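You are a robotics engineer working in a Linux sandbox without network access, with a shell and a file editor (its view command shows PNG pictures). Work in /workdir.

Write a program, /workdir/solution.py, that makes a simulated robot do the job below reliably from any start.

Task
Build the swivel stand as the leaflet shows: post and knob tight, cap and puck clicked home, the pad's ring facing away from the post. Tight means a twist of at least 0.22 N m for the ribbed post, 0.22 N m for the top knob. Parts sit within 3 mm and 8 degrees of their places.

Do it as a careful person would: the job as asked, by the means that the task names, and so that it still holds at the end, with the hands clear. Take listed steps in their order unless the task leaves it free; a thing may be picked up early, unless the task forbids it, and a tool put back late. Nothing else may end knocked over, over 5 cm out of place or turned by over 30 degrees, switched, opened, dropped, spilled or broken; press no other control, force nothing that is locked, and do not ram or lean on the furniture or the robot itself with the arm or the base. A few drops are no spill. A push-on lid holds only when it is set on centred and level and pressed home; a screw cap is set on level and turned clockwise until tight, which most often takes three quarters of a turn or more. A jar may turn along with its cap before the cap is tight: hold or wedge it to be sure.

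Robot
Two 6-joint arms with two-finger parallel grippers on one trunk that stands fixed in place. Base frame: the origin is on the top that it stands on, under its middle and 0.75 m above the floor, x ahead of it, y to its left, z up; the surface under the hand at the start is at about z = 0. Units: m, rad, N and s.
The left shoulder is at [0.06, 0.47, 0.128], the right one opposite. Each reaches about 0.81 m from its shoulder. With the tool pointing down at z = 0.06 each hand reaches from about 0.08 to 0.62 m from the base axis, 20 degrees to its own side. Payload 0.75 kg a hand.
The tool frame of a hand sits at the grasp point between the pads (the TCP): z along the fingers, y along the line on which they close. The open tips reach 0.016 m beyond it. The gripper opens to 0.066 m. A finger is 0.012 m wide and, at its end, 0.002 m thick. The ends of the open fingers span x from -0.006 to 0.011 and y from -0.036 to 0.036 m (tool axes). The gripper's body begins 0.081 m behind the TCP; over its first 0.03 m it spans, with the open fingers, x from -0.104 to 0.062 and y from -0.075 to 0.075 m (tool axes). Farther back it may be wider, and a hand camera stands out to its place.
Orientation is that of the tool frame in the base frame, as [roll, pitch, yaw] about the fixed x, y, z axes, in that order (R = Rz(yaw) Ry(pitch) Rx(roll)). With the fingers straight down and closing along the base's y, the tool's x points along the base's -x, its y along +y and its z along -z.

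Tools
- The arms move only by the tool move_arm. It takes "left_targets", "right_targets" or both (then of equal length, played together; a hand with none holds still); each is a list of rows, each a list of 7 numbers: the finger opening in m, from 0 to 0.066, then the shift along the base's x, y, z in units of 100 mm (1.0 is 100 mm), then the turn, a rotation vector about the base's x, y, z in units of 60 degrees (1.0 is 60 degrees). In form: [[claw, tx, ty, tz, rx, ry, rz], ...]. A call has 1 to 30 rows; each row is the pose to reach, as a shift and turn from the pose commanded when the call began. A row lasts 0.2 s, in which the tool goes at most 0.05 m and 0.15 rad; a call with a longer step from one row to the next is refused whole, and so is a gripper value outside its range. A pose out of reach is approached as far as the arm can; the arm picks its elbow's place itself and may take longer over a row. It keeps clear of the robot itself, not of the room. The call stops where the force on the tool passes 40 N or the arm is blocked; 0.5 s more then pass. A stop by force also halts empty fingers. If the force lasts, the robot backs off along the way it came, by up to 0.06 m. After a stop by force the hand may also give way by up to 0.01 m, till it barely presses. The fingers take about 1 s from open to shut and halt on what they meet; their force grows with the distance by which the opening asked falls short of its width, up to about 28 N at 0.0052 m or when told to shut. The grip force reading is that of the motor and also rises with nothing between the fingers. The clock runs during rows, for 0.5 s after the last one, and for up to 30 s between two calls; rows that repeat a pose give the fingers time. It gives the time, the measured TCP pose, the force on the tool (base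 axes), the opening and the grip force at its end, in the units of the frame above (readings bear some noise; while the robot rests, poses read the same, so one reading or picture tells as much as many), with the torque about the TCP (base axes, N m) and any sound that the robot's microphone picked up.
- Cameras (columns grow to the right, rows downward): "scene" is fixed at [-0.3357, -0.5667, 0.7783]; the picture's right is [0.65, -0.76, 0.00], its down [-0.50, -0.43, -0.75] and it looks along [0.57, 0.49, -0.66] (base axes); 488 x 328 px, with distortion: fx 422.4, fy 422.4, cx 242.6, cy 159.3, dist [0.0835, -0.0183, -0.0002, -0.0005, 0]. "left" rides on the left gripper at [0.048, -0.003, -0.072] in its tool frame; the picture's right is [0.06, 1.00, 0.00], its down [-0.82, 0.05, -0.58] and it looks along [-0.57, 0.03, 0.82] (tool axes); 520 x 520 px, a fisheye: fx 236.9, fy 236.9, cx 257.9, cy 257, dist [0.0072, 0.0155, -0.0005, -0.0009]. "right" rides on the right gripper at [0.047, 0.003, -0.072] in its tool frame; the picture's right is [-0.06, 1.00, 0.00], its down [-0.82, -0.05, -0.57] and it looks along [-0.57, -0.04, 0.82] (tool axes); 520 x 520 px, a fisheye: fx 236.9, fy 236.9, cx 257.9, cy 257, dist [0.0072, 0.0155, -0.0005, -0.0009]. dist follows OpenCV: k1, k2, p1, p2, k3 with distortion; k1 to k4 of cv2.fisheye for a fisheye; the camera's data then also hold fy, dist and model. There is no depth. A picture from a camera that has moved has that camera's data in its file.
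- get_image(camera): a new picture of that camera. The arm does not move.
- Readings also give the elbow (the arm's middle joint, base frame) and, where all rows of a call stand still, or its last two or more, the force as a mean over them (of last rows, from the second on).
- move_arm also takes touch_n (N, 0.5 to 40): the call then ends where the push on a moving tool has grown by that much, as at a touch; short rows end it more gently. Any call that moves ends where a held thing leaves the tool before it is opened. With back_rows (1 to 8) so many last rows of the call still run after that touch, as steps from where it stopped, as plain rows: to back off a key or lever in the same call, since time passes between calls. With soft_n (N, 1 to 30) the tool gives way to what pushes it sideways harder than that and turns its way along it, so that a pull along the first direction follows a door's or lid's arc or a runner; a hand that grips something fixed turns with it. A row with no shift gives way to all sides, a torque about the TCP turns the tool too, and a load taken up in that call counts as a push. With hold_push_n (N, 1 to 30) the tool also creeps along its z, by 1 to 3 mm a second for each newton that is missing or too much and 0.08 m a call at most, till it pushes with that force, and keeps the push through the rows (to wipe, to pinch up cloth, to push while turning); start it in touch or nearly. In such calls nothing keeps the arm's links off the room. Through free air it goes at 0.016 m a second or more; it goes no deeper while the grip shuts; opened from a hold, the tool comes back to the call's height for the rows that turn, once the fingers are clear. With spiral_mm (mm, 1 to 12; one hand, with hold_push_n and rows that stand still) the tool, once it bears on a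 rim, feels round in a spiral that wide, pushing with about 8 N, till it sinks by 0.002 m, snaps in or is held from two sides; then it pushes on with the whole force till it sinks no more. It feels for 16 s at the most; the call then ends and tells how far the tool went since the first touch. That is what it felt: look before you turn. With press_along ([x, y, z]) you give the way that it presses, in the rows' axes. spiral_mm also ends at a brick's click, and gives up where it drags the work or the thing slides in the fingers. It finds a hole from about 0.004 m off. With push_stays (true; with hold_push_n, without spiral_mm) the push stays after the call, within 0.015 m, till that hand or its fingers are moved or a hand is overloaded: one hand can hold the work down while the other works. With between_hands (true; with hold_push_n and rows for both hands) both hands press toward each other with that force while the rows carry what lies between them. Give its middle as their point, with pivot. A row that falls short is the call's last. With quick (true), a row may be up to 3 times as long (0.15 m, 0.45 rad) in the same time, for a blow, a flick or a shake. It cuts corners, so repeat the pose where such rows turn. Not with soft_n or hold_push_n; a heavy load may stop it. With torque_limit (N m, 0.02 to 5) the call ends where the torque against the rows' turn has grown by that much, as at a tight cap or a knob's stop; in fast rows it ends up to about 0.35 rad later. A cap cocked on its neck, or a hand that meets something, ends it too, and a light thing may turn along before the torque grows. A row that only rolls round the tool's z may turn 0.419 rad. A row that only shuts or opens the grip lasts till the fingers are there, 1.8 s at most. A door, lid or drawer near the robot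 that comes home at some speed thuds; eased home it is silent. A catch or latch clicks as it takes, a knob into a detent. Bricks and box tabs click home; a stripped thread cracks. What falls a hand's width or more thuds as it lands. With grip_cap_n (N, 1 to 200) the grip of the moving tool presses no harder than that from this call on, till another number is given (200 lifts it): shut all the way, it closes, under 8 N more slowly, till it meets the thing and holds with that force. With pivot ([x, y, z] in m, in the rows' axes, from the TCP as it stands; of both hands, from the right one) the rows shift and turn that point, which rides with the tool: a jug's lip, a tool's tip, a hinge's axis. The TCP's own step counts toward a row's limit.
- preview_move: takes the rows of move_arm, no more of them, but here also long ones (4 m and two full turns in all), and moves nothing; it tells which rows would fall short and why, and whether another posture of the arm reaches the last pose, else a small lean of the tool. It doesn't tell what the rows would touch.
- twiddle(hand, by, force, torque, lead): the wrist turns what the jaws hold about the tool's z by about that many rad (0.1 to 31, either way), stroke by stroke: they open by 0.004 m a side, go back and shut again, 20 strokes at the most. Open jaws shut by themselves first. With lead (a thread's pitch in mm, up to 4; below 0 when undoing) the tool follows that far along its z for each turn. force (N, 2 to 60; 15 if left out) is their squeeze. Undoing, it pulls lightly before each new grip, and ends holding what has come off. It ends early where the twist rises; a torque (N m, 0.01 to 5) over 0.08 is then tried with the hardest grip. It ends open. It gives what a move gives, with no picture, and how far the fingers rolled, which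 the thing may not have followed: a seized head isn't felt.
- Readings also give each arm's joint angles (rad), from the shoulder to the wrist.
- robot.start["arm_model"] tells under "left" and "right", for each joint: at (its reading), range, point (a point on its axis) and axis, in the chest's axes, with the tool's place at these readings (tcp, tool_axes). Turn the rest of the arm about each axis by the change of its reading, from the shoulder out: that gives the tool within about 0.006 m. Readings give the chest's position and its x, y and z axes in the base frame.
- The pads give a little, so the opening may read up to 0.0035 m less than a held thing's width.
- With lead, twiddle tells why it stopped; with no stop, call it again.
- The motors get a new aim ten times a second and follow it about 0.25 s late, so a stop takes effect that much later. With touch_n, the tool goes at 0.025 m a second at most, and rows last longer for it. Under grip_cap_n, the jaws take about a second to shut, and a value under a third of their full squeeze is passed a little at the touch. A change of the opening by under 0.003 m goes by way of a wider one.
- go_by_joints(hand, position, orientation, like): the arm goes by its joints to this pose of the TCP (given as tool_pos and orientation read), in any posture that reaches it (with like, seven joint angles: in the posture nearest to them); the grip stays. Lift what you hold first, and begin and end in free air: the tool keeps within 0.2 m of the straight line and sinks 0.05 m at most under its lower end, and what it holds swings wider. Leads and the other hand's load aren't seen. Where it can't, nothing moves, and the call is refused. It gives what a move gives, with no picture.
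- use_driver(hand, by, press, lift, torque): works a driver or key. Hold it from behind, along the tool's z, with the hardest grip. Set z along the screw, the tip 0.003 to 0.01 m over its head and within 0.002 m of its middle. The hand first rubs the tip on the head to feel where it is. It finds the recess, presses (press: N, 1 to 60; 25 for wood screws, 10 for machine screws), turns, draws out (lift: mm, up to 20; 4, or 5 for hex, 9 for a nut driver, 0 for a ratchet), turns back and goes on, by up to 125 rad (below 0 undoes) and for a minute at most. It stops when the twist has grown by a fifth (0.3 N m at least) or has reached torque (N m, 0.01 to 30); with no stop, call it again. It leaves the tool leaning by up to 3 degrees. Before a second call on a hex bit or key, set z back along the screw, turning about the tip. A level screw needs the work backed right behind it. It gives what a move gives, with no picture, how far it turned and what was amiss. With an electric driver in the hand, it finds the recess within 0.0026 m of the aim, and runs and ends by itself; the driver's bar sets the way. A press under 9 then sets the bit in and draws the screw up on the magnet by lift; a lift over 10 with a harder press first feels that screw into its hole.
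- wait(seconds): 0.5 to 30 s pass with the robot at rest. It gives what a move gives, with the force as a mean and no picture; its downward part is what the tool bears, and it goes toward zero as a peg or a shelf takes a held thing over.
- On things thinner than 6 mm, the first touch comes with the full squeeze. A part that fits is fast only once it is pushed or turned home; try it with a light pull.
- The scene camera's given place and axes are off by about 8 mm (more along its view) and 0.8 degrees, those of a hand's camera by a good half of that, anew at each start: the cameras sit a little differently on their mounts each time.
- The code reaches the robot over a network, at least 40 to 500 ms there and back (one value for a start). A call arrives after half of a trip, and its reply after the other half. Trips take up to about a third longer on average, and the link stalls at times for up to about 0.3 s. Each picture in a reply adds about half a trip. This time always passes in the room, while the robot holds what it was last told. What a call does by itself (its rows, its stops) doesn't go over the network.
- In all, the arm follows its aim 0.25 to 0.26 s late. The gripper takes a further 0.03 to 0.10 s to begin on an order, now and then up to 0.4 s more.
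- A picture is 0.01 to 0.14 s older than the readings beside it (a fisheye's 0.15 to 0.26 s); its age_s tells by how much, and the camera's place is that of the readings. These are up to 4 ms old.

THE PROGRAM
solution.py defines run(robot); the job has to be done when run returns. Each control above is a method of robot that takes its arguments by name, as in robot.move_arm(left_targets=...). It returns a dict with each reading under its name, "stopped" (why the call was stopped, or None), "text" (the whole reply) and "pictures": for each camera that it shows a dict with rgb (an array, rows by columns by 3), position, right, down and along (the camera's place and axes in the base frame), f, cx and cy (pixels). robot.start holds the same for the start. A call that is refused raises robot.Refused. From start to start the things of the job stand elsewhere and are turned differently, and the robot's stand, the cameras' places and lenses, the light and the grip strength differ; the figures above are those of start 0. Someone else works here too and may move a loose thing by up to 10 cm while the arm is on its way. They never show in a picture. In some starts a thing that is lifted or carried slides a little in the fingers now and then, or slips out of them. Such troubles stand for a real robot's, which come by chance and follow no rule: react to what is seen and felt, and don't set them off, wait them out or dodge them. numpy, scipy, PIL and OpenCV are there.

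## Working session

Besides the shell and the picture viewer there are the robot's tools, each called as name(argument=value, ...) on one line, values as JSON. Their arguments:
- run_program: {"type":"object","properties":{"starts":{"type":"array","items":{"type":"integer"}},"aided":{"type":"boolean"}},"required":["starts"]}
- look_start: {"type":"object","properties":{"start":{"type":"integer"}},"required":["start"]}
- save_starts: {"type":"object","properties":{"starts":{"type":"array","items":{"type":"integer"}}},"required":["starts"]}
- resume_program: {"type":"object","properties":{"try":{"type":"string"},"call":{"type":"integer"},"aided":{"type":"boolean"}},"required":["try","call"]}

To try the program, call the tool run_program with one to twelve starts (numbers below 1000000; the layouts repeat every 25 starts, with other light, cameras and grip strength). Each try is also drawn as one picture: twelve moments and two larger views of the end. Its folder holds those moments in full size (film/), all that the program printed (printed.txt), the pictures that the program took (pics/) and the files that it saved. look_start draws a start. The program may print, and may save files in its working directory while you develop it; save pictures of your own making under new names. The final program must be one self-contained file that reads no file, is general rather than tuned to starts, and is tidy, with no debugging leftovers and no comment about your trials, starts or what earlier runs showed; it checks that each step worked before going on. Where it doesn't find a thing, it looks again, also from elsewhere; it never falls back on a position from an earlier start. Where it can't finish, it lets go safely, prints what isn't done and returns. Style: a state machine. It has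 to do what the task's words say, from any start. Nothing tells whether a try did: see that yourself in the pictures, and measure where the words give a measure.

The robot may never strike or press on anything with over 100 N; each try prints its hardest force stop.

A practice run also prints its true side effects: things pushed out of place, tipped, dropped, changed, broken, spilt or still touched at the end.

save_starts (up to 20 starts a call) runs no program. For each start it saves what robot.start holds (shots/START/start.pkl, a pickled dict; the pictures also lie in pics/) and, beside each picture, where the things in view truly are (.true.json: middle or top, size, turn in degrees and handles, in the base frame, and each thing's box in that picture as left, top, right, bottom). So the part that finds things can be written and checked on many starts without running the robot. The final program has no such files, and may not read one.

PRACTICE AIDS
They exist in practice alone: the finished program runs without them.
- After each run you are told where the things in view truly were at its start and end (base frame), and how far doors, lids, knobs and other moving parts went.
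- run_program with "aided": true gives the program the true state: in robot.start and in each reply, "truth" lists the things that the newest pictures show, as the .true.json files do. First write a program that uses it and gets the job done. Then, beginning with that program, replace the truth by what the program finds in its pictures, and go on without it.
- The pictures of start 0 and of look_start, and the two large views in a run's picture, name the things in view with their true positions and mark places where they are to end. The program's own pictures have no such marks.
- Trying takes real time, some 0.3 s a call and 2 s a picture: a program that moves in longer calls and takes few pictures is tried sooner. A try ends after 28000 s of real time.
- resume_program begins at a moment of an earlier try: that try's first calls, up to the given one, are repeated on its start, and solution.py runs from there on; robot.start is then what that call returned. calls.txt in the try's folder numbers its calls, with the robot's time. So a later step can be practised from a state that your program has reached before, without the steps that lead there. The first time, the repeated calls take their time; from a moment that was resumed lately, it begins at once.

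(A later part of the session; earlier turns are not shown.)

```bash
cd /workdir && cat tmp/c.py; awk -F'[][]' '$2>=640' runs/021_start0/notes.txt | grep -v CHECKPOINT | cut -c1-200
```

```text
import sys; sys.path.insert(0,'/workdir')
from dev import *
# calls a..b of a run with the truth of some kinds
d,a,b=sys.argv[1],int(sys.argv[2]),int(sys.argv[3])
for k,name,kw,r in load_rec('runs/'+d):
    if a<=k<=b:
        h=kw.get('camera') or kw.get('hand') or [x for x in HANDS if x+'_targets' in kw][0]
        s=f'{k} {name[:4]} {h[0]} '
        if name!='get_image': s+=f"t{r['clock']:.0f} {(np.array(r[h+'_tool_pos'])*1e3).round(1).tolist()} F{r[h+'_force']} Tz{r[h+'_torque'][2]} w{r[h+'_grip_width']*1e3:.1f}/{r[h+'_grasp_force']} "
        print(s,*[(NAMES[t['name']],t['centre'],t['yaw'],t['tilt']) for t in r.get('truth') or [] if NAMES.get(t['name']) in sys.argv[4:]])
[642] pick cap right lean 10.0 width 0.017 off [-2.43 -0.6   0.32  2.   -8.06 -0.64]
[644]    in hand 0.828 [-1.74 -0.1   0.13  0.55 -0.59  0.44]
[646]       look right 0.676 0.803 [ 2.31 -1.28 18.26] None
[649]       look right 0.643 0.765 [-0.19  0.03 12.74] None
[650]       TEXT heard: snap
[650]    peck [-0.19  0.03 12.74] [ 0.49 -0.75  2.37] entry 8.0 F [-2.3, -7.1, 2.9]
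[651]       look right 0.73 0.794 [ 1.03 -0.4   2.35] None
[652]    down [ 1.08 -0.21  2.36] F [2.3, 6.6, 6.0]
[653]    press 12 143.128 [-2.4, -5.5, 10.6] (None, None, None, None)
[657]       refit leaflet 0.419 0.683 [  7.46   8.03  -0.     0.    -0.   -33.86]
[657]    seen 0.773 [ 0.71  0.16  0.46  1.96  3.83 -0.04] (None, None, None, None)
[663] pick socket right lean 0.0 width 0.031 off [-0.45  0.5  -0.41  8.36 -5.48 -3.9 ]
[665]    in hand 0.673 [ -0.93  -0.03  -0.96 -13.79  -5.26 -11.79]
[667]       look right 0.595 0.729 [ 3.51 -3.49 28.07] est-true [-2.9  0.1  3. ] tilt 5.0/4
[673]       look right 0.603 0.734 [-1.    1.48 18.49] est-true [-3.1  0.2  3.6] tilt 5.5/4
[677]       TEXT heard: pop
[677]    peck [ 0.51 -0.04 18.48] [-0.17  1.38  7.85] entry 12.0 F [-0.1, -0.6, 2.8]
[678]       look right 0.605 0.781 [-0.31  2.48  7.76] est-true [-3.1  0.1  4. ] tilt 4.1/3
[679]    down [-0.72  2.09  5.6 ] F [-0.3, 6.9, 6.5]
[681]       TEXT heard: thud
[683]    seen 0.195 [ 0.13 -0.08 -0.18  1.59  3.97  4.32] ([0.127, 0.072, 0.016], [0.0, 0.032], -30.0, 90)
[683] SETBACK the socket does not sit right
[685]    search [('socket', 0.6)]
[687]       refit leaflet 0.45 0.655 [-3.91 -7.92  0.   -0.    0.   21.1 ]
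[690] pick cap right lean 0.0 width 0.017 off [ 0.77 -0.69 -0.46 -1.67  0.15 -3.61]
[691]       TEXT heard: snap
[691]    press 12 139.413 [1.0, 3.0, 12.0] (None, None, None, None)
[695]    seen 0.799 [-0.12 -0.47  0.27  1.55  0.32  0.03] (None, None, None, None)
[697]    search [('socket', 0.0)]
[697] SETBACK the socket is not where it was
[699]    search [('socket', 0.0)]
[702]       refit leaflet 0.351 0.829 [-1.1   2.14 -0.   -0.    0.    9.06]
[702]    search [('socket', 0.0)]
[704]    search [('socket', 0.65)]
[707] SETBACK the socket is not where it was
[709]    search [('socket', 0.0)]
[712]    search [('socket', 0.62)]
[720] pick socket right lean 0.0 width 0.035 off [ 0.08  0.25  4.22 -8.07  6.06 -2.81]
[722]       refit socket 0.389 0.621 [  -3.3    -0.11   -1.18    0.98 -140.73    5.23]
[722]    in hand 0.637 [  -3.29   -0.11    2.86    0.81 -142.35    5.68]
[724]       look right 0.533 0.808 [ 1.09 -3.71 30.2 ] est-true [-3.6  0.2  4.1] tilt 4.1/90
[727]       look right 0.533 0.823 [-0.31 -1.44 18.22] est-true [-4.  -0.6  4.1] tilt 3.8/90
[729]       TEXT heard: pop
[729]    peck [-0.3   0.09 18.31] [-0.14  0.47  9.4 ] entry 12.0 F [-0.5, -1.5, 3.5]
[730]       look right 0.479 0.847 [-0.05  2.09  9.38] est-true [-3.9 -0.5  4.2] tilt 3.3/90
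[731]    down [-0.73  2.18  7.44] F [0.3, 7.8, 6.5]
[731] SETBACK the socket sticks on its way down
[736]       look right 0.515 0.865 [ 0.2  -1.48 25.66] est-true [-3.7 -0.6  4.1] tilt 2.5/90
[738]       look right 0.532 0.845 [ 0.03  1.46 16.96] est-true [-4.   0.5  4.5] tilt 3.3/90
[740]    peck [-0.07 -0.05 17.18] [-0.29  0.28  8.08] entry 12.0 F [-0.7, -4.7, 2.8]
[741]       look right 0.422 0.812 [-0.51 -0.69  7.82] est-true [-3.5 -0.1  4.4] tilt 1.8/90
[742]    down [-0.72  1.21  6.22] F [1.0, 7.8, 4.9]
[742] SETBACK the socket sticks on its way down
[747]       look right 0.551 0.868 [-0.68 -0.3  28.24] est-true [-3.6 -0.6  4.1] tilt 2.3/89
[749]       look right 0.521 0.819 [-0.14 -0.84 17.77] est-true [-3.9 -0.2  3.7] tilt 2.8/89
[752]    peck [-0.4  -0.44 17.77] [-0.27  0.24  8.59] entry 12.0 F [0.5, -1.8, 2.1]
[753]       look right 0.501 0.805 [0.13 0.42 8.52] est-true [-4.  -1.1  3.6] tilt 1.9/89
[754]    down [-0.28  0.46  5.8 ] F [0.7, 8.2, 5.9]
[758]    seen 0.387 [ 0.03  0.66 -0.11 -9.51 -1.91 17.46] ([0.133, -0.031, 0.146], [0.129, 0.164], 18.0, 93)
[760]       refit leaflet 0.57 0.817 [-0.74  8.18 -0.    0.    0.   -6.97]
[764] pick cap right lean 0.0 width 0.017 off [-0.19 -0.74 -0.89 -7.84 -4.45  2.35]
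[765]       TEXT heard: snap
[765]    press 12 138.373 [-3.2, -3.6, 10.2] (None, None, None, None)
[769]    seen 0.869 [-0.06 -0.01  0.24  0.16 -1.24  0.04] (None, None, None, None)
[774] pick pad right lean 0.0 width 0.007 off [ 0.57 -0.63  0.25  5.49  0.74 -6.07]
[776]       refit pad 0.486 0.872 [ 3.02  0.1  -4.78 -1.75 30.11  1.86]
[776]    in hand 0.872 [ 3.29  0.13 -5.2  -2.24 28.96  2.22]
[779]       look right 0.869 0.875 [ 2.75 -1.9  36.73] est-true [-1.4  1.6  7.6] tilt 2.2/3
[780]       look left 0.634 0.739 [ 3.26 -0.79 32.67] est-true [-0.5  1.6  4.2] tilt 2.4/3
[786]       look right 0.774 0.868 [ 1.24 -1.46 26.97] est-true [-1.6  2.   3.5] tilt 2.2/2
[787]       refit pad 0.46 0.72 [-0.93 -1.29  3.13 10.44 -5.05 23.12]
[787]       look left 0.722 0.632 [ 1.81 -3.29 23.87] est-true [-1.1  0.9  0.7] tilt 1.9/2
[791]    peck [ 0.3  -0.85 28.25] [ 0.18 -0.95 11.01] entry 22.0 F [-1.6, -3.8, -2.0]
[792]       refit pad 0.335 0.845 [  9.69   0.37  -3.84  -4.49  94.36 -24.93]
[792]       look right 0.879 0.813 [-8.44  0.81 15.42] est-true [-10.3   1.1   5.3] tilt 3.8/1
[793]       refit pad 0.361 0.748 [ -8.71   0.31   4.95  -2.84 -79.95  26.64]
[793]       look left 0.745 0.691 [ 0.27 -1.01 10.49] est-true [-1.7 -0.1  0.4] tilt 0.9/1
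[794]    down [ 0.93 -0.32  1.61] F [-0.1, 10.2, 3.8]
[798]    seen 0.353 [  0.01  -0.03   0.14   0.5    1.05 -10.67] ([0.078, -0.015, 0.135], [0.09, 0.18], 107.0, 92)
```

View /workdir/runs/021_start4/film.png

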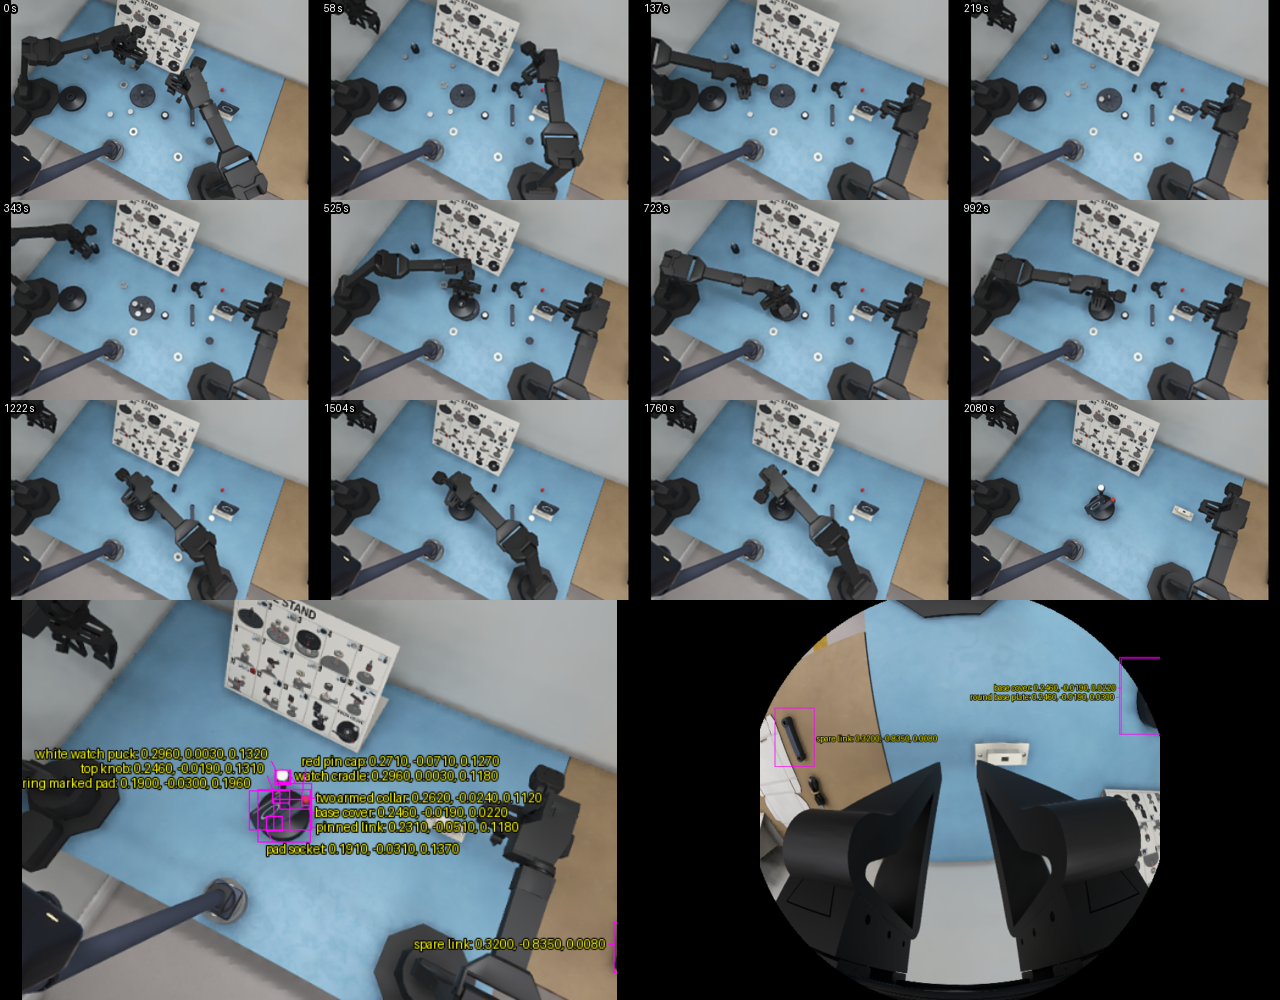

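```bash
cd /workdir && ls pics tmp runs | head -120; ls runs/021_start4 runs/021_start4/film | grep -v ck_
```

```text
pics:

runs:
002_start1
004_start0
005_start0
005_start5
006_start5
007_start13
007_start20
007_start3
007_start8
008_start1
008_start2
008_start3
008_start6
009_start4
009_start7
010_start0
010_start13
010_start5
011_start0
012_start0
013_start0
013_start13
013_start5
014_start0
014_start13
014_start5
015_start0
015_start13
015_start5
016_start5
017_start5
018_start5
019_start5
020_start5
021_start0
021_start1
021_start13
021_start2
021_start3
021_start4
021_start6
021_start7

tmp:
W2.pkl
a.png
ba.py
ba2.py
c.py
ed.py
ev.py
f.py
f2.py
fing.py
h.py
j.py
k.py
km.py
lay.py
lf.py
m1.txt
m2.txt
mem.log
mock.py
mock2.py
mounts.pkl
near.py
o.py
r1.py
s1.py
s2.py
s3.py
s4.py
s5.py
s6.py
sheet.py
sol_dev.py
t.py
tab.py
v.py
why.py
x.py
runs/021_start4:
calls.txt
film
film.png
looks.pkl
notes.txt
pics
printed.txt
rec.pkl
solution.py

runs/021_start4/film:
00_0s.png
01_58s.png
02_137s.png
03_219s.png
04_343s.png
05_525s.png
06_723s.png
07_992s.png
08_1222s.png
09_1504s.png
10_1760s.png
11_2080s.png
```

```bash
cd /workdir && cat tmp/lf.py; ls runs/021_start4/pics | head -8; ls -la runs/0[0-1]*/*.png | grep -v film | head -30
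```

```text
import sys; sys.path.insert(0,'/workdir')
from dev import *
best=[]
for d in sorted(glob.glob('runs/00[4-9]_*')):
    for f in sorted(glob.glob(d+'/pics/*left.png')+glob.glob(d+'/pics/*right.png')+glob.glob(d+'/*.png')):
        im=cv2.imread(f)
        if im.shape[0]!=520: continue
        w=((im[...,2]>170)&(im[...,0]>150)).mean(); best.append((w,f))
print(sorted(best)[::-1][:6])
000_left.json
000_left.png
000_right.json
000_right.png
000_scene.json
000_scene.png
007_left.json
007_left.png
```

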